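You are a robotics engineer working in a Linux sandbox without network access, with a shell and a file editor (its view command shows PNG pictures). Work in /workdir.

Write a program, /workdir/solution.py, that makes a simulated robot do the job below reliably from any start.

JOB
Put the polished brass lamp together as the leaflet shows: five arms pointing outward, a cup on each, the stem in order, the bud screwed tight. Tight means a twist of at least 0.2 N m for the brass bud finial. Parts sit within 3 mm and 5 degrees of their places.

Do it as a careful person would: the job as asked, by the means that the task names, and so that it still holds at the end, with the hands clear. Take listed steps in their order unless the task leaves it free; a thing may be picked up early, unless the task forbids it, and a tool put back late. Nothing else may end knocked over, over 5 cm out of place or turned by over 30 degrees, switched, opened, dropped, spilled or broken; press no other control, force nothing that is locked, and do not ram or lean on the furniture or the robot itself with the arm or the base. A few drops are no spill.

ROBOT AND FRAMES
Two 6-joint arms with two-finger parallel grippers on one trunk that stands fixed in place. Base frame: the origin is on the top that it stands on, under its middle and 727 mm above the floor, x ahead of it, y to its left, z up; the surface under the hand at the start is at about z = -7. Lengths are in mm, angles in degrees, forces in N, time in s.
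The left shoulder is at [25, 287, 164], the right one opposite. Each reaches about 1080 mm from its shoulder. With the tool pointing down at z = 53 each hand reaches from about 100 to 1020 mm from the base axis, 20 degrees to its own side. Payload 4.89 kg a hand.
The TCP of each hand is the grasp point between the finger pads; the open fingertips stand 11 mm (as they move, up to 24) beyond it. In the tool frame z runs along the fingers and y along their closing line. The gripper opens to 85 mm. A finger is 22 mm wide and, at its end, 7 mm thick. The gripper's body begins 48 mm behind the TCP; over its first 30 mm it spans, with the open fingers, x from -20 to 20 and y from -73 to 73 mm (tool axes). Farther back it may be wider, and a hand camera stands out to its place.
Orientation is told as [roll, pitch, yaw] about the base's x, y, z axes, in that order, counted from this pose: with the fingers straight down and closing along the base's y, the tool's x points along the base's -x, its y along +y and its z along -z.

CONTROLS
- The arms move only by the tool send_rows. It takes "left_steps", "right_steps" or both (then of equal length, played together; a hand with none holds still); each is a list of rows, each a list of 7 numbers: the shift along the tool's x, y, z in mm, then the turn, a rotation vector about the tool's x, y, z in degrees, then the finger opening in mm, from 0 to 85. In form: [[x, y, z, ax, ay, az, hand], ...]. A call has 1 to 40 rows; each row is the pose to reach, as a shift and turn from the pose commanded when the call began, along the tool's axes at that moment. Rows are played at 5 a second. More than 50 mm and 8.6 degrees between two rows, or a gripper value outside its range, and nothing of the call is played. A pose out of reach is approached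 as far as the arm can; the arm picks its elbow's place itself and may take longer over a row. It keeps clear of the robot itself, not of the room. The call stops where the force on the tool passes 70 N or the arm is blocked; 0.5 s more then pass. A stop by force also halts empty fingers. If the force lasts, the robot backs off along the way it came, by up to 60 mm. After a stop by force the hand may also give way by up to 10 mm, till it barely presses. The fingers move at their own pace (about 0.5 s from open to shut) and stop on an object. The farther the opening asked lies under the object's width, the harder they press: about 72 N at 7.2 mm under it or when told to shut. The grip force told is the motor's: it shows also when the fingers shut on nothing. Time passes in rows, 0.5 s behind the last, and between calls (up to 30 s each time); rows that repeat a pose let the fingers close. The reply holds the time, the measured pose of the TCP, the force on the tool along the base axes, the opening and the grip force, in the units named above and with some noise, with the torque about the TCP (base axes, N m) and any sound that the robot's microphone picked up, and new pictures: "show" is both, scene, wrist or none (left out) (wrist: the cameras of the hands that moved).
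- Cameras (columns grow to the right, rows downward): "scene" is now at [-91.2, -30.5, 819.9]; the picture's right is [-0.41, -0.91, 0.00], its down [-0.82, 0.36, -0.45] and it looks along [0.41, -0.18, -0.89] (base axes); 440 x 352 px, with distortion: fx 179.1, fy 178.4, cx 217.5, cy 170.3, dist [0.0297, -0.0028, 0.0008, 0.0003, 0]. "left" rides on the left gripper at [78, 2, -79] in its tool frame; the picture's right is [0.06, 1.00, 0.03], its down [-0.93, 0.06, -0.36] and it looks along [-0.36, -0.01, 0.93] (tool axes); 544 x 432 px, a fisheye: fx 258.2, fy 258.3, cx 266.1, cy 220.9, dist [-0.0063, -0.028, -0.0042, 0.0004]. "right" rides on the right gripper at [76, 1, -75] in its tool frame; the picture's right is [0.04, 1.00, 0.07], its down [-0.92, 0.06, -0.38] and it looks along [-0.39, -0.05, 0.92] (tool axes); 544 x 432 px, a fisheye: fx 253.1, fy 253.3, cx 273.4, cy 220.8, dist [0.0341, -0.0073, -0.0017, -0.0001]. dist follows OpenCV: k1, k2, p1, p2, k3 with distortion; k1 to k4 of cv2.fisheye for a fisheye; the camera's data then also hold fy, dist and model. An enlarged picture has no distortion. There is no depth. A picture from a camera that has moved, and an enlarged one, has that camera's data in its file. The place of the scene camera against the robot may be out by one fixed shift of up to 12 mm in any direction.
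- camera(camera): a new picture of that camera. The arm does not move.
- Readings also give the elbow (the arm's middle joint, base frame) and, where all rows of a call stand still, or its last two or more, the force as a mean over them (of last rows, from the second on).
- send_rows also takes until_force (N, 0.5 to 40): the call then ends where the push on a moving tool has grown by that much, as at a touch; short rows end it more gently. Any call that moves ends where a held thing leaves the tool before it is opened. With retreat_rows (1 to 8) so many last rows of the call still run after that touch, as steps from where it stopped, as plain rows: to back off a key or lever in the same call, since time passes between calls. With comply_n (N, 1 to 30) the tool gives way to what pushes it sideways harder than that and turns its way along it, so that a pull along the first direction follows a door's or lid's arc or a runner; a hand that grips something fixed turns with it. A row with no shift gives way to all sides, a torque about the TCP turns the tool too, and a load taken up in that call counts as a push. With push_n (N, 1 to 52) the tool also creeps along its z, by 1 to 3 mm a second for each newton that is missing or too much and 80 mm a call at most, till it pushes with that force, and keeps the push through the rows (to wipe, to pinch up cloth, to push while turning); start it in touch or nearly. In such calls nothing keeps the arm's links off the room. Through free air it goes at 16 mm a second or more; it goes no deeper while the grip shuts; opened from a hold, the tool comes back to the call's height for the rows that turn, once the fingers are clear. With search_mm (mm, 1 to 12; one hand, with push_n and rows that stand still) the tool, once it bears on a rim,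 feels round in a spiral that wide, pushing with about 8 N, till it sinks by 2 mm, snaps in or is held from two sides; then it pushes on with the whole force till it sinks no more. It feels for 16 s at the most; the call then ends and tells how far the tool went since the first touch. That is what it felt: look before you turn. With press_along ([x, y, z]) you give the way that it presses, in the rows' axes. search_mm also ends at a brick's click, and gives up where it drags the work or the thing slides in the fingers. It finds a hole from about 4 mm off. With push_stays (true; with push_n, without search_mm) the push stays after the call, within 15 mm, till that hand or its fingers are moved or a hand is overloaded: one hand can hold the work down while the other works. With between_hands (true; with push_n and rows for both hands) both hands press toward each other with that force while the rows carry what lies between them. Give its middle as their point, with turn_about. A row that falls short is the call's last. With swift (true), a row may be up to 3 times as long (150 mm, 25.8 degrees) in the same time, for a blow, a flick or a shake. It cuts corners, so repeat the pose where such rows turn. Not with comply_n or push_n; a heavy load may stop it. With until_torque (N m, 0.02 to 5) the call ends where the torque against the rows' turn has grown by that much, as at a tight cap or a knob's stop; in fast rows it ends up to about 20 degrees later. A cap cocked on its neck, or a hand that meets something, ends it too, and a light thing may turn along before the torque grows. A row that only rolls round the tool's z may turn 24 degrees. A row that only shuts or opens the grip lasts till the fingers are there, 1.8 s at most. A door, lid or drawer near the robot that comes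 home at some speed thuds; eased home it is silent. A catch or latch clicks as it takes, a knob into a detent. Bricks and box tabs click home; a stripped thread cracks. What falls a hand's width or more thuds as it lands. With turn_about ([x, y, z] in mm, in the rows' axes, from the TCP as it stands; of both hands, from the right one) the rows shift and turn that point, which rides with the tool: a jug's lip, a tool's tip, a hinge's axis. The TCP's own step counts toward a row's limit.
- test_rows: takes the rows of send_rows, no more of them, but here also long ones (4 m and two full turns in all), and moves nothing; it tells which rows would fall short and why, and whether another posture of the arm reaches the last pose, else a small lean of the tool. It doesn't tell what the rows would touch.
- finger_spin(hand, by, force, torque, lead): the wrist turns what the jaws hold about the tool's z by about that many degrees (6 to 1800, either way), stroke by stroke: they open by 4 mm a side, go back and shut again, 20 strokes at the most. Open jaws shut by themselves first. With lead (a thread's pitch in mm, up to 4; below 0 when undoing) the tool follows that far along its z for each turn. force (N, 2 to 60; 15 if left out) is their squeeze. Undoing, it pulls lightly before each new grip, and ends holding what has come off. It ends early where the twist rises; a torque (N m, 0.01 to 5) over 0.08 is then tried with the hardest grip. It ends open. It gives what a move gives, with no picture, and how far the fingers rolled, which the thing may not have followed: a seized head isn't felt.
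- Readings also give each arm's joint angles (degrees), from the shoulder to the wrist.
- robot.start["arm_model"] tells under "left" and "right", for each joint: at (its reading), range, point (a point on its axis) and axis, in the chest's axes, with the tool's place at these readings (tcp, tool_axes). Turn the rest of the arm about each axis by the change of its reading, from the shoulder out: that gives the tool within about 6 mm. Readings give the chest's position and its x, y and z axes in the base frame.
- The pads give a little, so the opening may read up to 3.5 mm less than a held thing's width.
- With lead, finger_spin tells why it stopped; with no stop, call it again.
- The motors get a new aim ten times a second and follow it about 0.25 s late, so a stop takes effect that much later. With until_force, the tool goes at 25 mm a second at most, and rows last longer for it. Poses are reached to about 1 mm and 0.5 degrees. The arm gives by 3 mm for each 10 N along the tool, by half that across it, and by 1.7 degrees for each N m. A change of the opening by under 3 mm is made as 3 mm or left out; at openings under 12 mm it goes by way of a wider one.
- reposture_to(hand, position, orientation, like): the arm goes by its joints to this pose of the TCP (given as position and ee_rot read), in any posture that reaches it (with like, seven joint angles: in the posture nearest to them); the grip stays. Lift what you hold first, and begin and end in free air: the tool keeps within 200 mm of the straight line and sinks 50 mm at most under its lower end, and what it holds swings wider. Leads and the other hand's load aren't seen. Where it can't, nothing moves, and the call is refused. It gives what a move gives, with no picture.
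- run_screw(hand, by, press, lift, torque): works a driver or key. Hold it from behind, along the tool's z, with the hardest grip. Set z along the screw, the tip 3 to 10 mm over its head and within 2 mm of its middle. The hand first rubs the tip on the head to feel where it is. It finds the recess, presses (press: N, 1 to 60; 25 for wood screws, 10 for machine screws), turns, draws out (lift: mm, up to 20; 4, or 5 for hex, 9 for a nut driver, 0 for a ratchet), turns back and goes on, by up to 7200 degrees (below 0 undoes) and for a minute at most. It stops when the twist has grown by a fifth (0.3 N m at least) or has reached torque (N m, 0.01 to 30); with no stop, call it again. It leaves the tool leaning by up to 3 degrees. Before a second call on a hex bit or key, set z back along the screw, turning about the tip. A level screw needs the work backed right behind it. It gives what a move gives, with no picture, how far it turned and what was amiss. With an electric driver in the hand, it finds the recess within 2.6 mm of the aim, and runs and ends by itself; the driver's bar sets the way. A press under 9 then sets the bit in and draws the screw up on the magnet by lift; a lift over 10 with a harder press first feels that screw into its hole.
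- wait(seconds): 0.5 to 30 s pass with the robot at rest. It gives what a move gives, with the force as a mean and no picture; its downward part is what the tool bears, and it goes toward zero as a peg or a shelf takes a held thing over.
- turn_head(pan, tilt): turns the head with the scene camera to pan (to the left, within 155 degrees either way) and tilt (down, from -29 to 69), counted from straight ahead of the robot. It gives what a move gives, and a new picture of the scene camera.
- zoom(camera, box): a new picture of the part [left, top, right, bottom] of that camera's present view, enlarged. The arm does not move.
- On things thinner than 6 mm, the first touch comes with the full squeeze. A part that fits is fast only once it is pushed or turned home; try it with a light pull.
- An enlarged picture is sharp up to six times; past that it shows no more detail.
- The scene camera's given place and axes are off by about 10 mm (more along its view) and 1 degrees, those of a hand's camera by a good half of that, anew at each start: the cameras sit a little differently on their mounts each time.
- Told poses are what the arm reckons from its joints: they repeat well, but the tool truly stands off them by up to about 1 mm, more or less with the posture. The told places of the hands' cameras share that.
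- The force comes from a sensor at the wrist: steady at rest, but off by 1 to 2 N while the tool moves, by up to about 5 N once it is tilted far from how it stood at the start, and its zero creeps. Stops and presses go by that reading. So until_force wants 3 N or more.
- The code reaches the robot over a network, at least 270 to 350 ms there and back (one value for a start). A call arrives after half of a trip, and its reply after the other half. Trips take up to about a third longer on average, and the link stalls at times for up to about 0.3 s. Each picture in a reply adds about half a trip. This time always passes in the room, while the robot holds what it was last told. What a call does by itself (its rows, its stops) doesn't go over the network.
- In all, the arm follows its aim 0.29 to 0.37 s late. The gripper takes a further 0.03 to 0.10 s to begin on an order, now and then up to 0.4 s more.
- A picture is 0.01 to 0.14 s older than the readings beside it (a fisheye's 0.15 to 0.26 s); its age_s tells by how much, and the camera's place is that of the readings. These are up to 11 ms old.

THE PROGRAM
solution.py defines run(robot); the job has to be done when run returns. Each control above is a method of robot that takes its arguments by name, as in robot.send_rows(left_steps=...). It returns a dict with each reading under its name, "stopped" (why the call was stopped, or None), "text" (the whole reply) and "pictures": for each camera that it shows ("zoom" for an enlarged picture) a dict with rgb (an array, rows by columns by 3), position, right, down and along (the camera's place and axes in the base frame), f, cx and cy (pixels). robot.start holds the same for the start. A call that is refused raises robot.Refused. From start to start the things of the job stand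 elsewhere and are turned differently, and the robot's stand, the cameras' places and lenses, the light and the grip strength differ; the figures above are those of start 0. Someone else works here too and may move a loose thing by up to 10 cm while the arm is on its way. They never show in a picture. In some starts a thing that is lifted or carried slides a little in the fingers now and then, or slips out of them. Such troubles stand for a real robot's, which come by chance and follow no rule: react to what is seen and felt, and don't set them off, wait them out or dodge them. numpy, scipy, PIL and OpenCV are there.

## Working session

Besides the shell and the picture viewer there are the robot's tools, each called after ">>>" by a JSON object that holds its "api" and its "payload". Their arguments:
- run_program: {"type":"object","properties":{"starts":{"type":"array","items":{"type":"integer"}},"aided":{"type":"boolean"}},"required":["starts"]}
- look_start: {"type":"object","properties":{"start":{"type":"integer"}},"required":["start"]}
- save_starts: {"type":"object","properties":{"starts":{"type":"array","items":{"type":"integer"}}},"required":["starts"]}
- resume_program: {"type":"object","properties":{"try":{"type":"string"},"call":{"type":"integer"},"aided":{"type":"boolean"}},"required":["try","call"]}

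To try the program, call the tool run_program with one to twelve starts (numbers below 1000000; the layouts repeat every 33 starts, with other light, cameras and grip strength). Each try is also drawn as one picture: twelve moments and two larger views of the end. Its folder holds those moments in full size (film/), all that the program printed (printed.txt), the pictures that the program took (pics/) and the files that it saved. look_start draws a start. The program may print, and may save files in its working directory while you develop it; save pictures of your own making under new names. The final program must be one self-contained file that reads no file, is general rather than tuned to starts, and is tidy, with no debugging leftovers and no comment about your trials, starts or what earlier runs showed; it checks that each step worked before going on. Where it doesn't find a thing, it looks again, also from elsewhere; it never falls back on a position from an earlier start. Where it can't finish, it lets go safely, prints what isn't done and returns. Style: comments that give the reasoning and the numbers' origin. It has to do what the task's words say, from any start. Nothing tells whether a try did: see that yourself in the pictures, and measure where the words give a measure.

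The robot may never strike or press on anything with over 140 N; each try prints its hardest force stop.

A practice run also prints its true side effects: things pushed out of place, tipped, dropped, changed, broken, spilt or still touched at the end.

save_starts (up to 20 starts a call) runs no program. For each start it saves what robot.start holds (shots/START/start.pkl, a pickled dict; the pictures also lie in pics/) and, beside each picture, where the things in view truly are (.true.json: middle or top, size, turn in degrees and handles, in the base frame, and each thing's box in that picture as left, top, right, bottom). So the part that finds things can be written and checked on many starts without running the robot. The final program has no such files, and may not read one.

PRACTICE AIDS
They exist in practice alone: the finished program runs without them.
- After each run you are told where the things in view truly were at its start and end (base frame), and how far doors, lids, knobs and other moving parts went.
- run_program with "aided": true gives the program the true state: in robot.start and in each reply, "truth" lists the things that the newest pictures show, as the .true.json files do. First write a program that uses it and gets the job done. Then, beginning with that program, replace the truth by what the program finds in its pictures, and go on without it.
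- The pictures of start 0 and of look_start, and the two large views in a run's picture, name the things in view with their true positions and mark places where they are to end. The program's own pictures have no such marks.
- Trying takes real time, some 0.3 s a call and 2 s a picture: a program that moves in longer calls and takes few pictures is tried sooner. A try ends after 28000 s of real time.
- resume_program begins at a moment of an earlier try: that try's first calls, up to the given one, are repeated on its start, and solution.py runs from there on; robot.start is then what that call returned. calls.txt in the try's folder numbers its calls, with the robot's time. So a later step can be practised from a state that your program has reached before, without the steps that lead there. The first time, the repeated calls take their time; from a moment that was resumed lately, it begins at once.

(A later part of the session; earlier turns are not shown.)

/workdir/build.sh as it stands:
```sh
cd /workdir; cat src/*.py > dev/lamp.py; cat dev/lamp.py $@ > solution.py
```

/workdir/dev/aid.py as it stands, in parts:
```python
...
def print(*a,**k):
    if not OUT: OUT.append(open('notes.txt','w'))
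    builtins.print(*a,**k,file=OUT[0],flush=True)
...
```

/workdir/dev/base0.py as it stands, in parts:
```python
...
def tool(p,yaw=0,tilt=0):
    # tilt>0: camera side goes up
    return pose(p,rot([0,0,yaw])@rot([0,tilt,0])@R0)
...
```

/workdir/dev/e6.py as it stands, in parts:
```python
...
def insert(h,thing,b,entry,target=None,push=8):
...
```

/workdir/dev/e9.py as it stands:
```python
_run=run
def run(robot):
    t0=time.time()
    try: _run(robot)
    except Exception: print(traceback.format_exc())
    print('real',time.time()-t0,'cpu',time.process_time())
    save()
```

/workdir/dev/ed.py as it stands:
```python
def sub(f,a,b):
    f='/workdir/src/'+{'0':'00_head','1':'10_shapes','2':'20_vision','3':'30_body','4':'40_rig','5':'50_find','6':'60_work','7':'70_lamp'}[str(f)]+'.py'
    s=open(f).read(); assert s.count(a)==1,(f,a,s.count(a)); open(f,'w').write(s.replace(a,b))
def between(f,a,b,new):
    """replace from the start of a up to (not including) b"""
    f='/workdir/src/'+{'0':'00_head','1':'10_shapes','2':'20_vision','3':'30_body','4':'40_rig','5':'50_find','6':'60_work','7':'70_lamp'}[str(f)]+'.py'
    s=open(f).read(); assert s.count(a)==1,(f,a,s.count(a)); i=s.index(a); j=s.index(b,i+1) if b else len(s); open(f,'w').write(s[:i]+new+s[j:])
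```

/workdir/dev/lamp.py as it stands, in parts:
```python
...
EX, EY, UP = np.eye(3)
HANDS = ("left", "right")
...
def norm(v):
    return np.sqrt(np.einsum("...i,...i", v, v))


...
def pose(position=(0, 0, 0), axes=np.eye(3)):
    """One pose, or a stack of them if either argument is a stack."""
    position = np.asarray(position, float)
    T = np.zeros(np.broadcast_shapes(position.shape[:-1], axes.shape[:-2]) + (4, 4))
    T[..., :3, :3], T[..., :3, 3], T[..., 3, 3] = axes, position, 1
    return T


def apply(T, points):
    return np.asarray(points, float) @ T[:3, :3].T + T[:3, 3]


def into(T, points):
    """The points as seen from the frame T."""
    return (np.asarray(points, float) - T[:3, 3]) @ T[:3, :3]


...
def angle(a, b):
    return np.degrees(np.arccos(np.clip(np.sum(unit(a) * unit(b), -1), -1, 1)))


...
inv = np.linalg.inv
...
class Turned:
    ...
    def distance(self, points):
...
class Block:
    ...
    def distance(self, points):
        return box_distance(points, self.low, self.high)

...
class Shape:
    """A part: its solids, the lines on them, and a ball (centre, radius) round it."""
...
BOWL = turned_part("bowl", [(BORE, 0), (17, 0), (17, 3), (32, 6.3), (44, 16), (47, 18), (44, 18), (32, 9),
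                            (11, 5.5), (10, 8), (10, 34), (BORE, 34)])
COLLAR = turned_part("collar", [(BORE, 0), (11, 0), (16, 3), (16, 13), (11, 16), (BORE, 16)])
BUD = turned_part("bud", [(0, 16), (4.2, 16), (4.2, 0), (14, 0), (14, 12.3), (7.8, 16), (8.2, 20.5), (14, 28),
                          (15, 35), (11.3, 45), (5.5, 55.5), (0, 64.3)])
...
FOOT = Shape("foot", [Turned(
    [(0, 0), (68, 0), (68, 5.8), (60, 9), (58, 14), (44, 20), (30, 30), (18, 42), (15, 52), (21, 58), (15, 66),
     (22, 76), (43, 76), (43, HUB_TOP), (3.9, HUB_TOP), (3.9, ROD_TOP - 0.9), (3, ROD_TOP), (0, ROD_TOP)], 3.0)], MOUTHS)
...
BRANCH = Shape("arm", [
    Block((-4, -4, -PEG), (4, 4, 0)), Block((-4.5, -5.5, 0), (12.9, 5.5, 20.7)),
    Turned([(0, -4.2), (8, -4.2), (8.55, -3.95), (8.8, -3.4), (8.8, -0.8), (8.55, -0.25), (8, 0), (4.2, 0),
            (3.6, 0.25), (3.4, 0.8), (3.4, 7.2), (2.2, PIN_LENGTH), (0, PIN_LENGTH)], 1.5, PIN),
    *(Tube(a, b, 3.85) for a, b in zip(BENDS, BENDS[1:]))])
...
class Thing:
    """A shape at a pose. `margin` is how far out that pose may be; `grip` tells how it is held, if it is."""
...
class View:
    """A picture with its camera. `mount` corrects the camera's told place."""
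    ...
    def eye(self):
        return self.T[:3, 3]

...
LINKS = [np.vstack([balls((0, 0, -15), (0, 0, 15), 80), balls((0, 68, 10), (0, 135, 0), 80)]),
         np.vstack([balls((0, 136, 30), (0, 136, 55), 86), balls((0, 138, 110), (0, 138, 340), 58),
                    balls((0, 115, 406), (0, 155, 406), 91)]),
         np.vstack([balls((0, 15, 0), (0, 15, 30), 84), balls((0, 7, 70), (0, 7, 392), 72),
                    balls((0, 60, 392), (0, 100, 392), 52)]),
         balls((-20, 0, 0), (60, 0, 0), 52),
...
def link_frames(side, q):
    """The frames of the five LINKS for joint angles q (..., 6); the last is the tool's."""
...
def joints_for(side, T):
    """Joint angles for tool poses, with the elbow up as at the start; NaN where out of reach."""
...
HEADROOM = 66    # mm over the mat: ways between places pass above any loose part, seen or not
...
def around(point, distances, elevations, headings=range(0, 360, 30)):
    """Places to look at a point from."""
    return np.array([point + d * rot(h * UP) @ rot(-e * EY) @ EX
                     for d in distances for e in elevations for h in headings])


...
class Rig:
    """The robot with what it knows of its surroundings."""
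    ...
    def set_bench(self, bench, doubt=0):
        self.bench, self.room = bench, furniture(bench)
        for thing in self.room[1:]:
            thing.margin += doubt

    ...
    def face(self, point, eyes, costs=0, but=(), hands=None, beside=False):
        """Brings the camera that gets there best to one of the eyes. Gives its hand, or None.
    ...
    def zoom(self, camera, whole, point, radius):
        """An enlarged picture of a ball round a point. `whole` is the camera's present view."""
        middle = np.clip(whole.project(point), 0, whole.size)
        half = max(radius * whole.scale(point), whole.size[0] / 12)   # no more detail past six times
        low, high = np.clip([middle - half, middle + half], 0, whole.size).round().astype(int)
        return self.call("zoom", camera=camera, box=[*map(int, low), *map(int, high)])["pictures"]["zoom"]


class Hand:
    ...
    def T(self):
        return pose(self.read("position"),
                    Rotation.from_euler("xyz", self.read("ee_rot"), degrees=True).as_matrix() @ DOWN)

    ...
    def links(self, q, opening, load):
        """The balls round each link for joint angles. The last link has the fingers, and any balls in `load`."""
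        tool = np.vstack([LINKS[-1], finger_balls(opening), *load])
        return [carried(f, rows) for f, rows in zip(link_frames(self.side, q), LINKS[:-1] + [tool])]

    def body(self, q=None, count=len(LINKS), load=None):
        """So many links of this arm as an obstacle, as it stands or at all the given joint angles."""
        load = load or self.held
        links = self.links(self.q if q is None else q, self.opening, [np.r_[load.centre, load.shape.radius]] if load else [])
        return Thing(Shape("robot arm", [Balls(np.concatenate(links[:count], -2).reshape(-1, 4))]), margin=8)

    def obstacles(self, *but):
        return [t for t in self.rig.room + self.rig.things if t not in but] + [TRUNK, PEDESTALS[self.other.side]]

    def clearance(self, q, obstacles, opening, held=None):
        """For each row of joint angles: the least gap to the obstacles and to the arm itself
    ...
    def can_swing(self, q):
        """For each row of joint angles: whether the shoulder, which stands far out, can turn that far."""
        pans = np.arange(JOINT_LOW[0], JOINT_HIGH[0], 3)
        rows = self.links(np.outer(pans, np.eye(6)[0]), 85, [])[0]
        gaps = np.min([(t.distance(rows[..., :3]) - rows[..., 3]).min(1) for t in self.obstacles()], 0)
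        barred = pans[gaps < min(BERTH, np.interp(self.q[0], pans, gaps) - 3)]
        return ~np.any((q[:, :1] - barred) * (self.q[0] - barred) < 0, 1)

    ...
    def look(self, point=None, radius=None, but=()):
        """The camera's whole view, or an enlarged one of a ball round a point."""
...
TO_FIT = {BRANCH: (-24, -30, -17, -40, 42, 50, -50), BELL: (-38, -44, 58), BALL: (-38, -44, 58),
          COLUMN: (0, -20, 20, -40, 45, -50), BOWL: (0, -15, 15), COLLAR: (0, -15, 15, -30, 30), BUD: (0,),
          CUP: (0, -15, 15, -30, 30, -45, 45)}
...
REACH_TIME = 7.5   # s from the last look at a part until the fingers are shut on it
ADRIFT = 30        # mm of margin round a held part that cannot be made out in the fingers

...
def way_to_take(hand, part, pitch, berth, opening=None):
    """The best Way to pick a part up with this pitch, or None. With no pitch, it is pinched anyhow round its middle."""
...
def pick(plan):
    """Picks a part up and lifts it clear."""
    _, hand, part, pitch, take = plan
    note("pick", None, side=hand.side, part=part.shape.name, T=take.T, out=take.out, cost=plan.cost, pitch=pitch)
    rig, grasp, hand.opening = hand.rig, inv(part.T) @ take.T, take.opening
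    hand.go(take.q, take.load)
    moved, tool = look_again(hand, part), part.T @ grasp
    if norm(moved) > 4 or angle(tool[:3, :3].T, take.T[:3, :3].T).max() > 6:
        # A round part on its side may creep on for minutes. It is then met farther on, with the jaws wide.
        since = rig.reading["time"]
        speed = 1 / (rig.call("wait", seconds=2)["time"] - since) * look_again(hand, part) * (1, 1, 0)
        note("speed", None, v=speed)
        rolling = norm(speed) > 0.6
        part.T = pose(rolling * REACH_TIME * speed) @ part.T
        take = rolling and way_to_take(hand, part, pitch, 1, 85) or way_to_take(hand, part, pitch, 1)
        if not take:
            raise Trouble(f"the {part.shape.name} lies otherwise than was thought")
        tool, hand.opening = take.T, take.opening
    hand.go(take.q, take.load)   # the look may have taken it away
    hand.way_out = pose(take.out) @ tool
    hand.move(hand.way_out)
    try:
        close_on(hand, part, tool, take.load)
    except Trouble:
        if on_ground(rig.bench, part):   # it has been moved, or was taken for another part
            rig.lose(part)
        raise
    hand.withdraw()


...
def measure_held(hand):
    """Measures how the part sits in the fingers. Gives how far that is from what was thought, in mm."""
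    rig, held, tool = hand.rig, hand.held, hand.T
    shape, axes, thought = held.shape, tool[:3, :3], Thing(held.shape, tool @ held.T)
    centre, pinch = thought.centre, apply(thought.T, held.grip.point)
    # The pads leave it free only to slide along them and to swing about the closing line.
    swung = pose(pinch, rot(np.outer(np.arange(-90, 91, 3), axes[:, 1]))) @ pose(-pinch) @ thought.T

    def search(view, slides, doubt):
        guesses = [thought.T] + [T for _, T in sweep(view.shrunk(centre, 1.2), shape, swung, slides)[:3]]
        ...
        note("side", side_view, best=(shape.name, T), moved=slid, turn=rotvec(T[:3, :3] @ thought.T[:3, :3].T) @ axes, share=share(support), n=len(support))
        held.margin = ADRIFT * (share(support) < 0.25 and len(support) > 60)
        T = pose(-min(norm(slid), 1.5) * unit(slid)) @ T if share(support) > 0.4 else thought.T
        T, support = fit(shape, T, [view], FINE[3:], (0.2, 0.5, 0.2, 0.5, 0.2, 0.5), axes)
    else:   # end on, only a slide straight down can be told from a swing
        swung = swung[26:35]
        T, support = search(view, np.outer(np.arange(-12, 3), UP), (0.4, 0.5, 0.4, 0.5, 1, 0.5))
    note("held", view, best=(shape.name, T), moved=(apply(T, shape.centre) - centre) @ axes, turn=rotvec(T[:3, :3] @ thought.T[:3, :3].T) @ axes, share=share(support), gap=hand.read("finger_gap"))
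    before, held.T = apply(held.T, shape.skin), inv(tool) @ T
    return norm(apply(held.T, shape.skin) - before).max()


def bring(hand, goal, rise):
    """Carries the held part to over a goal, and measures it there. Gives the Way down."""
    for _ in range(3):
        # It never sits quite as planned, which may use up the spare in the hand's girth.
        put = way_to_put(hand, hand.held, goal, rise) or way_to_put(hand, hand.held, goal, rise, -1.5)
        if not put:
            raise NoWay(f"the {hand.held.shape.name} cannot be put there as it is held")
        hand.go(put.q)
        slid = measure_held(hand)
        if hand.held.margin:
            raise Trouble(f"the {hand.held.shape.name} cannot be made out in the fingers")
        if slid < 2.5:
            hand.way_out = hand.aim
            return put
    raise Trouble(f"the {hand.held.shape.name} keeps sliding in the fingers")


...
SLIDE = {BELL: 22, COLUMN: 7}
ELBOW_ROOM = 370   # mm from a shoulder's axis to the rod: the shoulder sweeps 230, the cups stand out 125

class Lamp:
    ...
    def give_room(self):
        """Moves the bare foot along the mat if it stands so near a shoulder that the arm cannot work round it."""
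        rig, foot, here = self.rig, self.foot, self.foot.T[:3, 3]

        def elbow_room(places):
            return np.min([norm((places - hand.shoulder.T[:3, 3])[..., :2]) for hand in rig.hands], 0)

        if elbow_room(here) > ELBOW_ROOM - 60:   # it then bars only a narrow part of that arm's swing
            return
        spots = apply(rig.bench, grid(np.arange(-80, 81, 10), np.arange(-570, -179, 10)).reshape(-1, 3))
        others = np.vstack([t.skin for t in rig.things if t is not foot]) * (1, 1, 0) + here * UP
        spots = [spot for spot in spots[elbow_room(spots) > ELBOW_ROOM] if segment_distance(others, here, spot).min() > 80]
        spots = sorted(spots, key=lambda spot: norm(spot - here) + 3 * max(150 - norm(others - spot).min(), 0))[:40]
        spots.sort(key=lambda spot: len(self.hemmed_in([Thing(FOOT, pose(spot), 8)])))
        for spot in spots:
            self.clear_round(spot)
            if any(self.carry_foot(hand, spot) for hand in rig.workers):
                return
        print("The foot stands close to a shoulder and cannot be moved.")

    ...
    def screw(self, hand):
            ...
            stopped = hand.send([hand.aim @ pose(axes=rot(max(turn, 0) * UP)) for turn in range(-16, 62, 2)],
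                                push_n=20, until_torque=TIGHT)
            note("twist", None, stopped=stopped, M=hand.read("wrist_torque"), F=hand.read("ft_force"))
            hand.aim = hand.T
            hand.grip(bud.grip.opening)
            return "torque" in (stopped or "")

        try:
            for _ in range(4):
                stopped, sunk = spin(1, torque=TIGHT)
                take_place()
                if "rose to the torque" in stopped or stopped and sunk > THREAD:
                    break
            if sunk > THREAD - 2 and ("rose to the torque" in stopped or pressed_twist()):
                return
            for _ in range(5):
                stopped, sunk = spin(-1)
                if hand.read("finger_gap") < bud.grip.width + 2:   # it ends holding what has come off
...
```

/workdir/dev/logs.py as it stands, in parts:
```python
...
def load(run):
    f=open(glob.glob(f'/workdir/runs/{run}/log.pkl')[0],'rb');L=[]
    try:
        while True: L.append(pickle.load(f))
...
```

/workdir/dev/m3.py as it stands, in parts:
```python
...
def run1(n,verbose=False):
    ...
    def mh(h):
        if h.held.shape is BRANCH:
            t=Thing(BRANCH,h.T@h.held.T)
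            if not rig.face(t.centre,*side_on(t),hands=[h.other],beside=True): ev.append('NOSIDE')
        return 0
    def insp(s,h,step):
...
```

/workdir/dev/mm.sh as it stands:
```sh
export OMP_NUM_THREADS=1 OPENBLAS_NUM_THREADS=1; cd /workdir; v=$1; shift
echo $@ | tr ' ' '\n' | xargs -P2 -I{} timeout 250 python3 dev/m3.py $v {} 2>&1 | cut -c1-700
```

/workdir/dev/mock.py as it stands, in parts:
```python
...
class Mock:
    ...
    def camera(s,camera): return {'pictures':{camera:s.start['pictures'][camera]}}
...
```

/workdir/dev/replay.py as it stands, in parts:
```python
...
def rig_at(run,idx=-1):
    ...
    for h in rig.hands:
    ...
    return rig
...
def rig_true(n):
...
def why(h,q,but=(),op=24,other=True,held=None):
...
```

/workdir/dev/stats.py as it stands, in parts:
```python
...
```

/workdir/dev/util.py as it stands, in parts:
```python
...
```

```bash
cd /workdir && grep -E " 5(7[0-9]|8[0-9]|9[0-5])\." runs/037_start343/calls.txt | tr '\n' ';'; echo; grep -E " 13(7[0-9]|8[0-9]|9[0-9])\." runs/037_start349/calls.txt | tr '\n' ';'; cat > dev/t43.py <<'E'
from replay import *
import lamp as M
rig=rig_at('037_start349',255);L=load('037_start349');h=rig.hands[1]
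print(h.q,h.other.q,h.T[:3,3],h.other.T[:3,3]);T=L[254]['T']
for z in (90,45,0):
    q=joints_for('right',pose(z*UP)@T);print(z,q.round(),[(t.shape.name,c) for t in h.obstacles()+[h.other.body()] if (c:=round(float(h.clearance(q[None],[t],51)[0].min()),1))<59])
    print([f[:3,3].round().tolist() for f in link_frames('right',q)])
print([f[:3,3].round().tolist() for f in link_frames('left',h.other.q)])
E
python3 dev/t43.py
```

```text
234 570.1 s zoom;235 574.4 s send_rows;236 574.8 s zoom;237 576.5 s send_rows;238 577.9 s send_rows;239 582.7 s send_rows;240 584.1 s send_rows;241 586.1 s send_rows;242 589.9 s wait;243 592.8 s send_rows;244 593.2 s camera;245 593.9 s zoom;
496 1373.8 s send_rows;497 1378.0 s send_rows;498 1381.5 s send_rows;499 1381.8 s zoom;500 1383.5 s send_rows;501 1384.9 s send_rows;502 1389.8 s send_rows;503 1392.1 s send_rows;504 1396.7 s send_rows;505 1399.5 s send_rows;[ 26.6  24.3  97.5 107.8 121.3 -64.3] [ 61.9   1.4  45.  115.6 104.1 117.4] [ 552.9 -163.6  120.1] [251.8 -99.6 869.6]
90 [ 27.  24.  97. 108. 121. -64.] [('table', 14.6), ('rack', 14.6), ('leaflet', 14.6), ('walls', 14.6), ('brackets', 14.6), ('foot', 14.6), ('arm', 14.6), ('arm', 14.6), ('arm', 14.6), ('arm', 14.6), ('arm', 14.6), ('bell', 14.6), ('ball', 14.6), ('column', 14.6), ('bowl', 14.6), ('collar', 14.6), ('bud', 14.6), ('cup', 14.6), ('cup', 14.6), ('cup', 14.6), ('cup', 14.6), ('cup', 14.6), ('trunk', 14.6), ('pedestal', 14.6), ('robot arm', 14.6)]
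[[60.0, -420.0, 164.0], [60.0, -420.0, 164.0], [217.0, -341.0, 551.0], [455.0, -72.0, 345.0], [553.0, -164.0, 120.0]]
45 [ 27.  28. 100. 113. 121. -64.] [('table', 14.6), ('rack', 14.6), ('leaflet', 14.6), ('walls', 14.6), ('brackets', 14.6), ('foot', 14.6), ('arm', 14.6), ('arm', 14.6), ('arm', 14.6), ('arm', 14.6), ('arm', 14.6), ('bell', 14.6), ('ball', 14.6), ('column', 14.6), ('bowl', 14.6), ('collar', 14.6), ('bud', 14.6), ('cup', 14.6), ('cup', 14.6), ('cup', 14.6), ('cup', 14.6), ('cup', 14.6), ('trunk', 14.6), ('pedestal', 14.6), ('robot arm', 14.6)]
[[60.0, -420.0, 164.0], [60.0, -420.0, 164.0], [238.0, -331.0, 540.0], [455.0, -72.0, 300.0], [553.0, -164.0, 75.0]]
0 [ 27.  32. 102. 119. 121. -64.] [('table', 7.9), ('rack', 14.6), ('leaflet', 14.6), ('walls', 14.6), ('brackets', 14.6), ('foot', 14.6), ('arm', 14.6), ('arm', 14.6), ('arm', 14.6), ('arm', 14.6), ('arm', 14.6), ('bell', 14.6), ('ball', 14.6), ('column', 14.6), ('bowl', 12.2), ('collar', 14.6), ('bud', 14.6), ('cup', 14.6), ('cup', 14.6), ('cup', 14.6), ('cup', 14.6), ('cup', 5.7), ('trunk', 14.6), ('pedestal', 14.6), ('robot arm', 14.6)]
[[60.0, -420.0, 164.0], [60.0, -420.0, 164.0], [261.0, -319.0, 525.0], [455.0, -72.0, 255.0], [553.0, -164.0, 30.0]]
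[[60.0, 420.0, 164.0], [60.0, 420.0, 164.0], [65.0, 411.0, 589.0], [80.0, 97.0, 859.0], [252.0, -100.0, 869.0]]
```

```bash
cd /workdir && grep -E "calibrated|foot|bench|spot" runs/037_start345/notes.txt | head -20 | cut -c1-170; cat > dev/t44.py <<'E'
from replay import *
import lamp as M
rig=rig_at('037_start345',56)
for h in rig.hands:
    pans=np.arange(-165,165,15);print(h.side,h.q,pans[~h.can_swing(np.outer(pans,np.eye(6)[0]))],why(h,h.q))
for t in rig.things:
    if t.shape is BRANCH: print(t.T[:3,3].round(),[(h.side,p) for h in rig.hands for p in TO_FIT[BRANCH] if way_to_take(h,t,p,3)])
E
python3 dev/t44.py
```

```text
0 5s spot T=[298.5 -200.4 1.3 t0.0 h0.0] share=0.881
1 10s foot T=[298.4 -201.6 1.8 t0.0 h0.0] share=0.909
2 13s foot T=[297.7 -200.9 1.7 t0.0 h0.0] share=0.915
3 20s foot T=[302.2 -201.5 3.4 t0.0 h0.0] share=0.825
4 33s foot T=[300.2 -201.3 0.6 t0.0 h0.0] share=0.879
5 33s calibrated side=left T=[299.0 -200.5 6.0 t0.0 h20.5] mount=[-2.1 -0.7 -4.6 t0.4 h0.6] share=0.841
6 33s bench T=[321.6 78.0 6.0 t0.0 h-1.5]
7 56s foot T=[299.7 -198.4 3.0 t0.0 h20.5] share=0.851
8 61s foot T=[299.3 -196.9 4.7 t0.0 h20.5] share=0.888
9 67s foot T=[298.0 -197.4 7.6 t0.0 h20.5] share=0.851
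10 71s foot T=[301.5 -199.1 4.7 t0.0 h20.5] share=0.891
11 71s calibrated side=right T=[299.1 -200.2 5.9 t0.0 h20.4] mount=[-3.7 1.6 -0.9 t0.5 h-0.2] share=0.826
17 83s whole spot=[339.93 -419.83 14.01]
30 107s whole spot=[295.66 181.53 14.01]
41 127s whole spot=[208.36 -96.28 14.01]
42 130s whole spot=[448.27 -102.56 14.01]
53 212s lamp best=foot [298.9 -200.5 5.8 t0.0 h20.5] moved=[-0.15 -0.27 -0.04] share=0.859 n=403
64 298s whole spot=[399.81 338.86 14.01]
76 349s whole spot=[294.61 141.55 14.01]
83 388s whole spot=[293.04 81.57 14.01]
left [ 86.   23.7  83.8 109.1 129.2  67.3] [-165 -150  150] ([], 'self', 60, 'low', 215)
right [-120.     0.1  109.9  109.9   90.     0.1] [-60 -45 -30 -15   0  15  30  45  60  75  90 105 120 135 150] ([], 'self', 60, 'low', 182)
[209.  43.  40.] [('left', -24), ('left', -17)]
[266.  42.  41.] [('left', -24), ('left', -30), ('left', -17)]
[378.  40.  40.] [('left', -24), ('left', -30), ('left', -17), ('left', -40), ('left', 42), ('left', 50), ('left', -50)]
[434.  38.  40.] [('left', -24), ('left', -30), ('left', -17), ('left', -40), ('left', 42), ('left', 50)]
[ 282. -226.  105.] []
```

```bash
cd /workdir && cat >> dev/t43.py <<'E'
q=joints_for('right',pose(4*UP)@T);F=link_frames('right',q)
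for t in rig.things:
    if t.shape in(BOWL,BUD,COLLAR):
      for k in (2,3):
        p=into(F[k],t.skin);d=(cdist(p,LINKS[k][:,:3])-LINKS[k][:,3]).min(1);i=d.argmin();print(k,t.shape.name,t.T[:3,3].round(),p[i].round(),d[i].round(1))
E
python3 dev/t43.py | tail -6; ls runs/037_start349/film; grep -l "leant" runs/*/notes.txt runs/*/printed.txt | tr '\n' ' '; grep -n -l "leant" dev/*.py
```

```text
2 bowl [336. -96. 211.] [ 75. 141. 356.] 40.6
3 bowl [336. -96. 211.] [-64.  15. -48.] 14.3
2 collar [336. -96. 245.] [ 75. 158. 321.] 66.6
3 collar [336. -96. 245.] [-98.  30. -26.] 35.6
2 bud [336. -96. 261.] [ 71. 159. 314.] 68.5
3 bud [336. -96. 261.] [-103.   25.  -21.] 37.3
00_0s.png
01_41s.png
02_98s.png
03_147s.png
04_207s.png
05_308s.png
06_478s.png
07_667s.png
08_825s.png
09_971s.png
10_1221s.png
11_1419s.png
runs/021_start37/notes.txt runs/022_start37/notes.txt runs/023_start37/notes.txt runs/025_start37/notes.txt runs/037_start349/notes.txt runs/018_start53/printed.txt runs/019_start53/printed.txt runs/020_start53/printed.txt runs/022_start37/printed.txt runs/023_start37/printed.txt runs/025_start37/printed.txt dev/aid.py
dev/e10.py
dev/e11.py
dev/lamp.py
```

```bash
cd /workdir && grep -h -o "the [a-z ]* leant on [a-z]*" runs/*/notes.txt runs/*/printed.txt | sort | uniq -c; cat dev/e11.py; cut -c1-220 runs/020_start53/printed.txt | head -70
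```

```text
      1 the left arm leant on something
     13 the left forearm leant on something
      3 the left wrist leant on something
      1 the right arm leant on something
      9 the right forearm leant on something
     60 the right upper arm leant on something
def run(robot):
    st=dict(robot.start);st['pictures']={h:robot.camera(camera=h)['pictures'][h] for h in HANDS}
    class R:
        start=st;Refused=robot.Refused
        def __getattr__(s,n): return getattr(robot,n)
    rig=Rig(R());h,r=rig.hands
    rig.set_bench(pose((298.8,141.8,0.9),rot(3.75*UP)));rig.headroom=HEADROOM
    foot=Thing(FOOT,pose((222.7,-45.4,0.5)));rig.things=[foot,Thing(Shape('l',[Block((-125,-125,0),(125,125,130))]),foot.T)]
    h.held=Thing(COLUMN,np.array([[-0.87151, -0.31051, -0.37954, 16.31997], [-0.33774, 0.94122, 0.00547, -0.69202], [0.35554, 0.13296, -0.92516, 59.56257], [0.0, 0.0, 0.0, 1.0]]),grip=GRIPS[COLUMN]);h.opening=0;r.opening=40
    rig.headroom=35
    for pan,y,z in [(-150,y,z) for y,z in [(0,60),(0,30),(0,0),(-45,0),(40,0),(0,-35),(0,-70),(0,-100),(138,-40),(138,-75),(80,-50),(190,-45)]]:
        r.travel(np.array([pan,0,95,95,90,0.]))
        try:
            F=link_frames('right',r.q)[1]
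            def tools(d): return pose(apply(F,(-d,y,z)),axes_along(-F[:3,0]))@pose(axes=rot(np.outer(np.arange(0,360,10),UP)))@inv(h.held.T)
            qa,qb=joints_for('left',tools(135)),joints_for('left',tools(40))
            ok=np.flatnonzero(np.isfinite(qa+qb).all(1))
            if not len(ok): builtins.print('noik',y,z);continue
            c=np.minimum(h.leeway(qa[ok],h.obstacles()+[r.body()],30,h.held),np.min([h.clearance(qa[ok]+t*(qb-qa)[ok],h.obstacles()[:-1],30)[0] for t in (.25,.5,.75,1)],0))
            i=ok[np.argmax(np.minimum(c,25)-0.01*strain(qa[ok])-0.002*norm((qa[ok]-h.q)*LEVERS))]
            if c.max()<8: builtins.print('skip',y,z,c.max());continue
            h.travel(qa[i]);top=h.aim
            short=h.feel(h.straight(tools(40)[i],3),3)
            builtins.print(y,z,'end at',into(F,(h.T@h.held.T)[:3,3]).round(1),[x for x in rig.reading['text'].split('\n') if 'leant' in x],h.read('ft_force'))
            h.move(top)
        except Trouble as t:
            builtins.print(y,z,t,into(F,(h.T@h.held.T)[:3,3]).round(1),rig.reading['stopped'])
            with contextlib.suppress(Trouble): h.move(top)
3 (0, 0, 0) 39 ['the left forearm leant on something, up to 9 N'] [3.2 1.3 3.6] [array([ 30., 134., 415.]), array([  1.,   0., -38.]), array([  99.,   37., -229.])]
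3 (50, 0, 0) 33 ['the left forearm leant on something, up to 19 N'] [2.6 1.1 3.3] [array([ -3., 134., 452.]), array([ 49.,   0., -35.]), array([  51.,   33., -230.])]
3 (100, 0, 0) 39 ['the left wrist leant on something, up to 14 N'] [3.  1.3 3.6] [array([-38., 134., 493.]), array([100.,   0., -41.]), array([  -0.,   39., -228.])]
4 (0, 0, -275) 36 ['the left wrist leant on something, up to 9 N'] [3.4 3.7 4.7] [array([121., 103., 457.]), array([137., -31.,  12.]), array([ -37.,   -1., -275.])]
4 (0, 0, -242) 36 ['the left wrist leant on something, up to 8 N'] [3.2 3.9 5. ] [array([127., 134., 446.]), array([139.,   0.,  -0.]), array([ -39.,   -0., -242.])]
4 (0, 0, -190) the left arm stopped in row 2 (left hand): the arm was blocked (hand on something outside); the commanded pose is now the measured one
```

```bash
cd /workdir && cat >> dev/t43.py <<'E'
print('---')
for k,rows in enumerate(h.links(q,51,[])):
    print(k,[(t.shape.name,round(d)) for t in h.obstacles() if (d:=(t.distance(rows[:,:3])-rows[:,3]).min()+t.margin)<70])
print(F[3].round(2),F[2].round(2))
E
python3 dev/t43.py | sed -n '/---/,$p'; cat dev/e10.py | head -40;  cut -c1-220 runs/019_start53/printed.txt | head -20; cut -c1-220 runs/018_start53/printed.txt | head
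```

```text
---
0 []
1 []
2 [('foot', 53), ('bowl', 41), ('collar', 66), ('bud', 68), ('cup', 61)]
3 [('foot', 37), ('column', 46), ('bowl', 14), ('collar', 35), ('bud', 36), ('cup', 58)]
4 [('table', 9), ('leaflet', 50), ('arm', 35), ('cup', 32), ('cup', 6)]
[[  0.87  -0.45   0.22 455.33]
 [  0.43   0.89   0.11 -71.87]
 [ -0.24   0.     0.97 258.98]
 [  0.     0.     0.     1.  ]] [[  -0.61   -0.45    0.65  258.97]
 [  -0.31    0.89    0.33 -320.23]
 [  -0.73    0.     -0.68  526.15]
 [   0.      0.      0.      1.  ]]
from scipy.optimize import least_squares
def run(robot):
    st=dict(robot.start);st['pictures']={h:robot.camera(camera=h)['pictures'][h] for h in HANDS}
    class R:
        start=st;Refused=robot.Refused
        def __getattr__(s,n): return getattr(robot,n)
    rig=Rig(R());h=rig.hands[0]
    rig.set_bench(pose((330,192,4.9),rot(-1.3*UP)));rig.headroom=HEADROOM
    foot=Thing(FOOT,pose((309.5,-53.5,4.9)));rig.things=[foot,Thing(BOWL,pose((309.5,-53.5,209)))]
    tip=apply(foot.T,ROD_TOP*UP)
    def q_for(k,local,dz,pitch):
        pitch,q5=pitch
        full=lambda x:np.array([x[0],x[1],x[2],x[1]+x[2]-pitch,q5,0])
        s=least_squares(lambda x:apply(link_frames(h.side,full(x))[k],local)-tip-dz*UP,[63,35,90])
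        return full(s.x)
    for k,local,pitch in [(3,(0,0,0),(0,20)),(3,(50,0,0),(0,20)),(3,(100,0,0),(0,20)),(4,(0,0,-275),(90,20)),(4,(0,0,-242),(90,20)),(4,(0,0,-190),(90,20)),(4,(0,0,-160),(90,20)),(2,(0,7,200),(-120,90)),(2,(0,7,100),(-120,90))]:
        try:
            q=q_for(k,local,130,pitch)
            if h.leeway(q[None],h.obstacles(),42)[0]<5 or not h.is_posture(q[None])[0]: builtins.print('skip',k,local,q);continue
            h.travel(q)
            for dz in range(90,20,-3):
                q=q_for(k,local,dz,pitch)
                if h.clearance(q[None],h.obstacles(foot),42)[0][0]<0: builtins.print('other');break
                h.move(link_frames(h.side,q)[-1])
                l=[x for x in rig.reading['text'].split('\n') if 'leant' in x]
                if l or norm(h.read('ft_force'))>12:
                    builtins.print(k,local,dz,l,h.read('ft_force'),[into(f,tip).round() for f in link_frames(h.side,h.q)[2:]]);break
            else: builtins.print(k,local,'nothing')
            h.move(link_frames(h.side,q_for(k,local,130,pitch))[-1])
        except Trouble as t: builtins.print(k,local,t);break
2 (0, 7, 350) 69 ['the left forearm leant on something, up to 12 N'] [ 2.5 -2.4 -0.4] [array([ 60.,   8., 386.]), array([ -58., -126.,   17.]), array([ 158.,  126., -260.])]
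2 (0, -20, 350) 63 ['the left forearm leant on something, up to 11 N'] [ 2.7 -2.4 -0.1] [array([ 55., -19., 383.]), array([ -52., -153.,   19.]), array([ 153.,  153., -261.])]
2 (0, 35, 340) 60 ['the left forearm leant on something, up to 6 N'] [ 2.4 -2.6 -0.5] [array([ 52.,  35., 372.]), array([-47., -99.,  30.]), array([ 147.,   99., -272.])]
other
2 (0, 7, 392) 63 ['the left forearm leant on something, up to 8 N'] [ 2.6 -2.5 -0.1] [array([ 55.,   7., 425.]), array([ -60., -127.,  -22.]), array([ 160.,  127., -220.])]
2 (0, 70, 392) 39 ['the left forearm leant on something, up to 14 N'] [ 1.9 -2.9 -1. ] [array([ 34.,  70., 414.]), array([-38., -64., -13.]), array([ 138.,   64., -229.])]
2 (0, 134, 392) 54 ['the left forearm leant on something, up to 37 N'] [ 2.2 -2.5 -1.2] [array([ 48., 134., 424.]), array([-57.,   0., -10.]), array([ 157.,   -0., -232.])]
3 (60, 0, 0) the left arm stopped in row 2 (left hand): the arm was blocked (forearm on something outside); the commanded pose is now the measured one
time: 695.9
left_position: [252.8, -269.2, 59.9]
left_ee_rot: [0.0, -0.5, -74.9]
left_ft_force: [-0.3, -0.4, 0.0]
left_wrist_torque: [0.05, -0.05, 0.01]
left_finger_gap: 42.4
left_finger_force: 0.4
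left_joint angles: [63.5, 38.1, 0.0, 82.1, 120.7, 89.9, -11.4]
left_elbow: [170.9, 182.0, 498.0]
right_position: [272.6, 23.1, 673.8]
```

```bash
cd /workdir && cat > dev/e17.py <<'E'
def run(robot):
    st=dict(robot.start);st['pictures']={h:robot.camera(camera=h)['pictures'][h] for h in HANDS}
    class R:
        start=st;Refused=robot.Refused
        def __getattr__(s,n): return getattr(robot,n)
    rig=Rig(R());h,r=rig.hands
    builtins.print(robot.start['text'])
    rig.set_bench(np.array(BENCH));rig.headroom=HEADROOM
    foot=Thing(FOOT,pose((336,-97,7)));rig.things=[foot,Thing(Shape('l',[Block((-125,-125,0),(125,125,140)),Block((-40,-40,0),(40,40,320))]),foot.T)]
    P=np.array([390,-85,235.])
    robot.turn_head(pan=-5,tilt=52);p=robot.camera(camera='scene')['pictures']['scene'];rig.zoom('scene',View(p),P,100)
    for hd,el in ((100,5),(125,10),(150,25)):
        eyes=around(P,[300,380],[el,el+10],[hd,hd-10])
        if rig.face(P,eyes,0,rig.things,[h],True): h.look(P,130)
        else: builtins.print('no')
    builtins.print(rig.reading['text'])
E
python3 - <<'E'
import sys;sys.path.insert(0,'dev')
from logs import *
open('dev/e17.py','a').write('BENCH=%s\n'%load('037_start349')[255]['bench'].round(5).tolist())
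E
sh build.sh dev/aid.py dev/e17.py
cat > dev/t45.py <<'E'
from replay import *
o=[]
for n in range(33):
    rig=rig_true(n);o.append((int(min(norm((rig.foot.T-h.shoulder.T)[:2,3]) for h in rig.hands)),n))
print(sorted(o))
E
python3 dev/t45.py
```

```text
[(222, 6), (323, 30), (324, 15), (330, 7), (365, 26), (372, 3), (383, 12), (394, 24), (396, 5), (396, 14), (397, 0), (398, 18), (398, 31), (403, 32), (408, 4), (408, 22), (410, 23), (413, 17), (415, 21), (424, 19), (427, 11), (428, 13), (437, 1), (441, 16), (444, 20), (451, 10), (461, 25), (479, 27), (483, 8), (489, 28), (492, 2), (493, 9), (496, 29)]
```

>>> {"api": "resume_program", "payload": {"try": "037_start349", "call": 503, "aided": true}}

```text
start 349: the program crashed; ended at 1404 s after 6 calls; force stops 0; side effects: lamp cup0 is still touched; lamp bowl is still touched; picture: runs/038_start349/film.png
truly, at the start (base frame, mm): branch lamp foot middle [336.0, -97.0, 140.0], turned 89.0 degrees; brass lamp arm middle [205.0, 111.0, 44.0], turned 98.0 degrees; brass lamp arm middle [260.0, 119.0, 44.0], turned 98.0 degrees; brass lamp arm middle [316.0, 127.0, 45.0], turned 98.0 degrees; brass lamp arm middle [371.0, 136.0, 45.0], turned 98.0 degrees; brass lamp arm middle [426.0, 144.0, 45.0], turned 98.0 degrees; small oil cup middle [154.0, 309.0, 13.0], turned 118.0 degrees; small oil cup middle [300.0, 287.0, 20.0], turned -96.0 degrees; small oil cup middle [396.0, 376.0, 11.0], turned -1.0 degrees; small oil cup middle [197.0, 25.0, 20.0], turned -38.0 degrees; small oil cup middle [423.0, 46.0, 20.0], turned -170.0 degrees; brass bell piece middle [225.0, -387.0, 16.0], turned 125.0 degrees; brass ball piece middle [411.0, 249.0, 21.0], turned -3.0 degrees; brass column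 middle [376.0, -345.0, 33.0], turned 116.0 degrees; large oil bowl middle [520.0, -451.0, 24.0], turned -123.0 degrees; brass collar middle [206.0, -234.0, 10.0], turned 168.0 degrees
truly, at the end (base frame, mm): branch lamp foot middle [335.0, -97.0, 140.0], turned 89.0 degrees; brass lamp arm middle [280.0, -55.0, 108.0], turned 143.0 degrees; brass lamp arm middle [279.0, -137.0, 108.0], turned -145.0 degrees; brass lamp arm middle [355.0, -164.0, 108.0], turned -73.0 degrees; brass lamp arm middle [358.0, -32.0, 108.0], turned 71.0 degrees; small oil cup middle [552.0, -178.0, 13.0], turned 73.0 degrees; small oil cup middle [251.0, -33.0, 135.0], turned -94.0 degrees; small oil cup middle [441.0, -100.0, 135.0], turned -93.0 degrees; small oil cup middle [249.0, -158.0, 135.0], turned 96.0 degrees; small oil cup middle [366.0, -199.0, 135.0], turned 176.0 degrees; brass bell piece middle [336.0, -97.0, 118.0], turned 82.0 degrees; brass ball piece middle [336.0, -97.0, 145.0], turned 155.0 degrees; brass column middle [335.0, -98.0, 185.0], turned 156.0 degrees; large oil bowl middle [336.0, -97.0, 228.0], turned -75.0 degrees; brass collar middle [335.0, -98.0, 253.0], turned -156.0 degrees; brass bud finial middle [335.0, -97.0, 292.0], turned -157.0 degrees
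time: 1392.1
left_position: [251.5, -99.7, 869.9]
left_ee_rot: [-68.4, 20.7, 51.0]
left_ft_force: [-1.8, 2.3, -1.4]
left_mean force: [-1.81, 2.17, -1.59]
left_wrist_torque: [-0.26, -0.23, -0.11]
left_finger_gap: 48.8
left_finger_force: 0.1
left_joint angles: [62.0, 1.4, 0.0, 45.0, 115.6, 104.1, 117.4]
left_elbow: [59.1, 408.1, 588.9]
right_position: [551.0, -163.7, 34.5]
right_ee_rot: [-2.9, 33.6, 96.9]
right_ft_force: [0.2, -1.0, 8.0]
right_mean force: [0.13, -0.47, 5.8]
right_wrist_torque: [-0.07, -0.13, -0.05]
right_finger_gap: 39.3
right_finger_force: 92.2
right_joint angles: [27.1, 30.3, 0.0, 105.0, 125.5, 122.4, -67.8]
right_elbow: [247.1, -315.9, 530.9]
right joints allow a turn about the tool's z of: [240.0, -100.0]
the right forearm leant on something, up to 49 N
chest position: [0.0, -0.0, 163.9]
chest axes: [[1.0, 0.0, 0.0002], [0.0, 1.0, 0.0], [-0.0002, 0.0, 1.0]]
head pan, tilt: [-10.8, 54.6]
hardest press of base, trunk or arm so far: 49 N
Traceback (most recent call last):
  File "solution.py", line 2270, in run
    if rig.face(P,eyes,0,rig.things,[h],True): h.look(P,130)
       ~~~~~~~~^^^^^^^^^^^^^^^^^^^^^^^^^^^^^^
  File "solution.py", line 769, in face
    hand.travel(q)
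    ~~~~~~~~~~~^^^
  File "solution.py", line 1021, in travel
    self.follow([*fine[np.searchsorted(rows, marks)], fine[-1]])
    ~~~~~~~~~~~^^^^^^^^^^^^^^^^^^^^^^^^^^^^^^^^^^^^^^^^^^^^^^^^^
  File "solution.py", line 923, in follow
    raise Trouble(f"the {self.side} arm {stopped}")
<run_path>.Trouble: the left arm leant on something
```

```bash
cd /workdir && python3 - <<'E'
import sys; sys.path.insert(0,'dev')
from ed import *
sub(6,'''    if norm(moved) > 4 or angle(tool[:3, :3].T, take.T[:3, :3].T).max() > 6:
''','''    if norm(moved) > 3 or angle(tool[:3, :3].T, take.T[:3, :3].T).max() > RE_AIM:
''')
sub(6,'rolling = norm(speed) > 0.6','rolling = part.shape is not BRANCH and norm(speed) > 0.6')
sub(6,'''ADRIFT = 30 ''','''RE_AIM = 2       # degrees that a planned pose may be corrected by: 10 mm at the wrist, the spare in its girth
ADRIFT = 30 ''')
sub(6,'''Gives how far that is from what was thought, in mm."""''','''Tells whether that is much as was thought."""''')
sub(6,'''    before, held.T = apply(held.T, shape.skin), inv(tool) @ T
    return norm(apply(held.T, shape.skin) - before).max()
''','''    held.T = inv(tool) @ T
    return norm(apply(T, shape.skin) - thought.skin).max() < 2.5 and angle(T[:3, 2], thought.axis) < RE_AIM
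''')
sub(6,'''        slid = measure_held(hand)''','''        as_thought = measure_held(hand)''')
sub(6,'''        if slid < 2.5:''','''        if as_thought:''')
sub(6,'''    for _ in range(3):
        # It never sits''','''    for _ in range(4):
        # It never sits''')
sub(7,'''        if elbow_room(here) > ELBOW_ROOM - 60:   # it then bars only a narrow part of that arm's swing
''','''        if elbow_room(here) > ELBOW_ROOM:
''')
sub(7,'elbow_room(spots) > ELBOW_ROOM]','elbow_room(spots) > ELBOW_ROOM + 10]')
sub(7,'''ELBOW_ROOM = 370   # mm from a shoulder's axis to the rod: the shoulder sweeps 230, the cups stand out 125''','''ELBOW_ROOM = 360   # mm from a shoulder's axis to the rod: the shoulder sweeps 223, the cups stand out 125''')
E
sed -i 's/        return 0$/        return True/' dev/m3.py; sh build.sh dev/aid.py dev/e9.py; sh dev/mm.sh v 7 15 30 26 3 6;  python3 dev/stats.py held,again 037 | cut -c1-200
```

```text
15 FAIL 9 74s - lbud43 FOOT [  60. -300.] larm26 rarm26 larm26 larm27 larm26 rbell38 lball38 lcolum20 <the right arm cannot make room.> <the right arm cannot make room.>
7 ok 17 97s - FOOT [ -70. -220.] rarm26 larm26 rarm26 larm26 larm26 lbell38 lball38 rcolum20 rbowl0 lcolla30 rbud58 rbud0 [ -70. -220.] rcup0 rcup0 rcup0 lcup0 rcup30
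26 ok 18 39s - rarm28 larm27 rarm21 larm28 larm27 rbell38 rball38 rcolum0 rbowl0 rcolla0 rbud58 rbud0 [ -44. -270.] rcup0 lcup0 lcup0 rcup0 rcup31 rcup17
30 ok 17 83s - FOOT [ -20. -210.] larm26 rarm27 rarm26 rarm44 larm26 lbell38 lball38 rcolum20 rbowl0 rcolla30 rbud58 rbud0 [ -20. -210.] lcup0 rcup0 rcup15 lcup15 rcup45
3 ok 18 48s - rbud2 rarm26 rarm26 rarm26 larm26 rarm26 rbell49 lball38 rcolum20 rbowl0 rcolla0 rbud58 rbud0 [  11. -266.] lcup0 lcup0 rcup0 rcup0 rcup0
6 ok 18 41s - lball0 FOOT [  80. -270.] larm28 larm27 larm27 larm45 larm45 lbell38 lball38 lcolum0 lbowl0 lcolla0 lbud43 lbud0 [  80. -270.] lcup0 lcup0 lcup0 lcup47 lcup30Traceback (most recent call last):
  File "/workdir/dev/stats.py", line 9, in <module>
    if e['tag'] in sys.argv[1].split(','): S[e['tag'],e['best'][0]].append((e['share'],norm(e.get('moved',np.zeros(3))),e.get('n',e.get('in_view',0)),f"{d.split('/')[-1].replace('_start','/')}:{i}"))
       ~^^^^^^^
TypeError: string indices must be integers, not 'str'
```

```bash
cd /workdir && cat dev/stats.py; ls -la runs/037_start*/log.pkl | awk '{print $5,$9}' | tr '\n' ' '; df -h /workdir | tail -1; cat > dev/t44.py <<'E'
from replay import *
import lamp as M
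rig=rig_at('mock_start15');print(into(rig.bench,rig_true(15).foot.T[:3,3]),[(t.shape.name,t.T[:3,3].round().tolist()) for t in rig.things])
for h in rig.hands:
    pans=np.arange(-165,165,15);print(h.side,h.q,h.T[:3,3],pans[~h.can_swing(np.outer(pans,np.eye(6)[0]))],why(h,h.q))
E
python3 dev/t44.py
```

```text
from logs import *
import collections
S=collections.defaultdict(list)
for pat in sys.argv[2:]:
  for d in glob.glob(f'/workdir/runs/{pat}_start*'):
    try: L=pickle.load(open(d+'/log.pkl','rb'))
    except Exception: continue
    for i,e in enumerate(L):
        if e['tag'] in sys.argv[1].split(','): S[e['tag'],e['best'][0]].append((e['share'],norm(e.get('moved',np.zeros(3))),e.get('n',e.get('in_view',0)),f"{d.split('/')[-1].replace('_start','/')}:{i}"))
for k in sorted(S):
    v=sorted(S[k]);m=sorted(v,key=lambda x:-x[1])
    print(*k,len(v),'med %.2f'%v[len(v)//2][0],'low',' '.join('%.2f(%.3g,%s)'%(x[0],x[2],x[3]) for x in v[:2]),'| moved med %.1f'%m[len(m)//2][1],' '.join('%.1f(%s)'%(x[1],x[3]) for x in m[:2]))
42851737 runs/037_start341/log.pkl 35263843 runs/037_start342/log.pkl 41537185 runs/037_start343/log.pkl 35986623 runs/037_start344/log.pkl 63037533 runs/037_start345/log.pkl 41693625 runs/037_start346/log.pkl 33049333 runs/037_start347/log.pkl 34398714 runs/037_start348/log.pkl 57530779 runs/037_start349/log.pkl 42755680 runs/037_start350/log.pkl 40260280 runs/037_start351/log.pkl 45267761 runs/037_start72/log.pkl /dev/vda        252G   11G   71G  14% /
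[ -16.49 -280.54   -0.3 ] [('cup', [187.0, 167.0, 6.0]), ('cup', [269.0, 241.0, 6.0]), ('cup', [439.0, 173.0, 6.0]), ('cup', [286.0, -36.0, 6.0]), ('cup', [244.0, -532.0, 6.0]), ('bowl', [307.0, -405.0, 6.0]), ('collar', [428.0, -470.0, 6.0]), ('bud', [564.0, -247.0, -3.0]), ('foot', [375.0, -221.0, 6.0]), ('arm', [358.0, -246.0, 104.0]), ('arm', [393.0, -245.0, 104.0]), ('arm', [346.0, -213.0, 104.0]), ('arm', [403.0, -211.0, 105.0]), ('arm', [374.0, -192.0, 104.0]), ('bell', [375.0, -221.0, 104.0]), ('ball', [375.0, -221.0, 130.0])]
left [ 65.82  37.92  70.29 113.52  70.69 -74.28] [ 173.77 -355.76  158.79] [-165 -150  150] ([], 'self', 60, 'low', 126)
right [  17.34  -25.01   78.08   75.63   76.03 -112.56] [ 304.41 -142.1   606.27] [] ([('robot arm', 12.0)], 'self', 60, 'low', 459)
```

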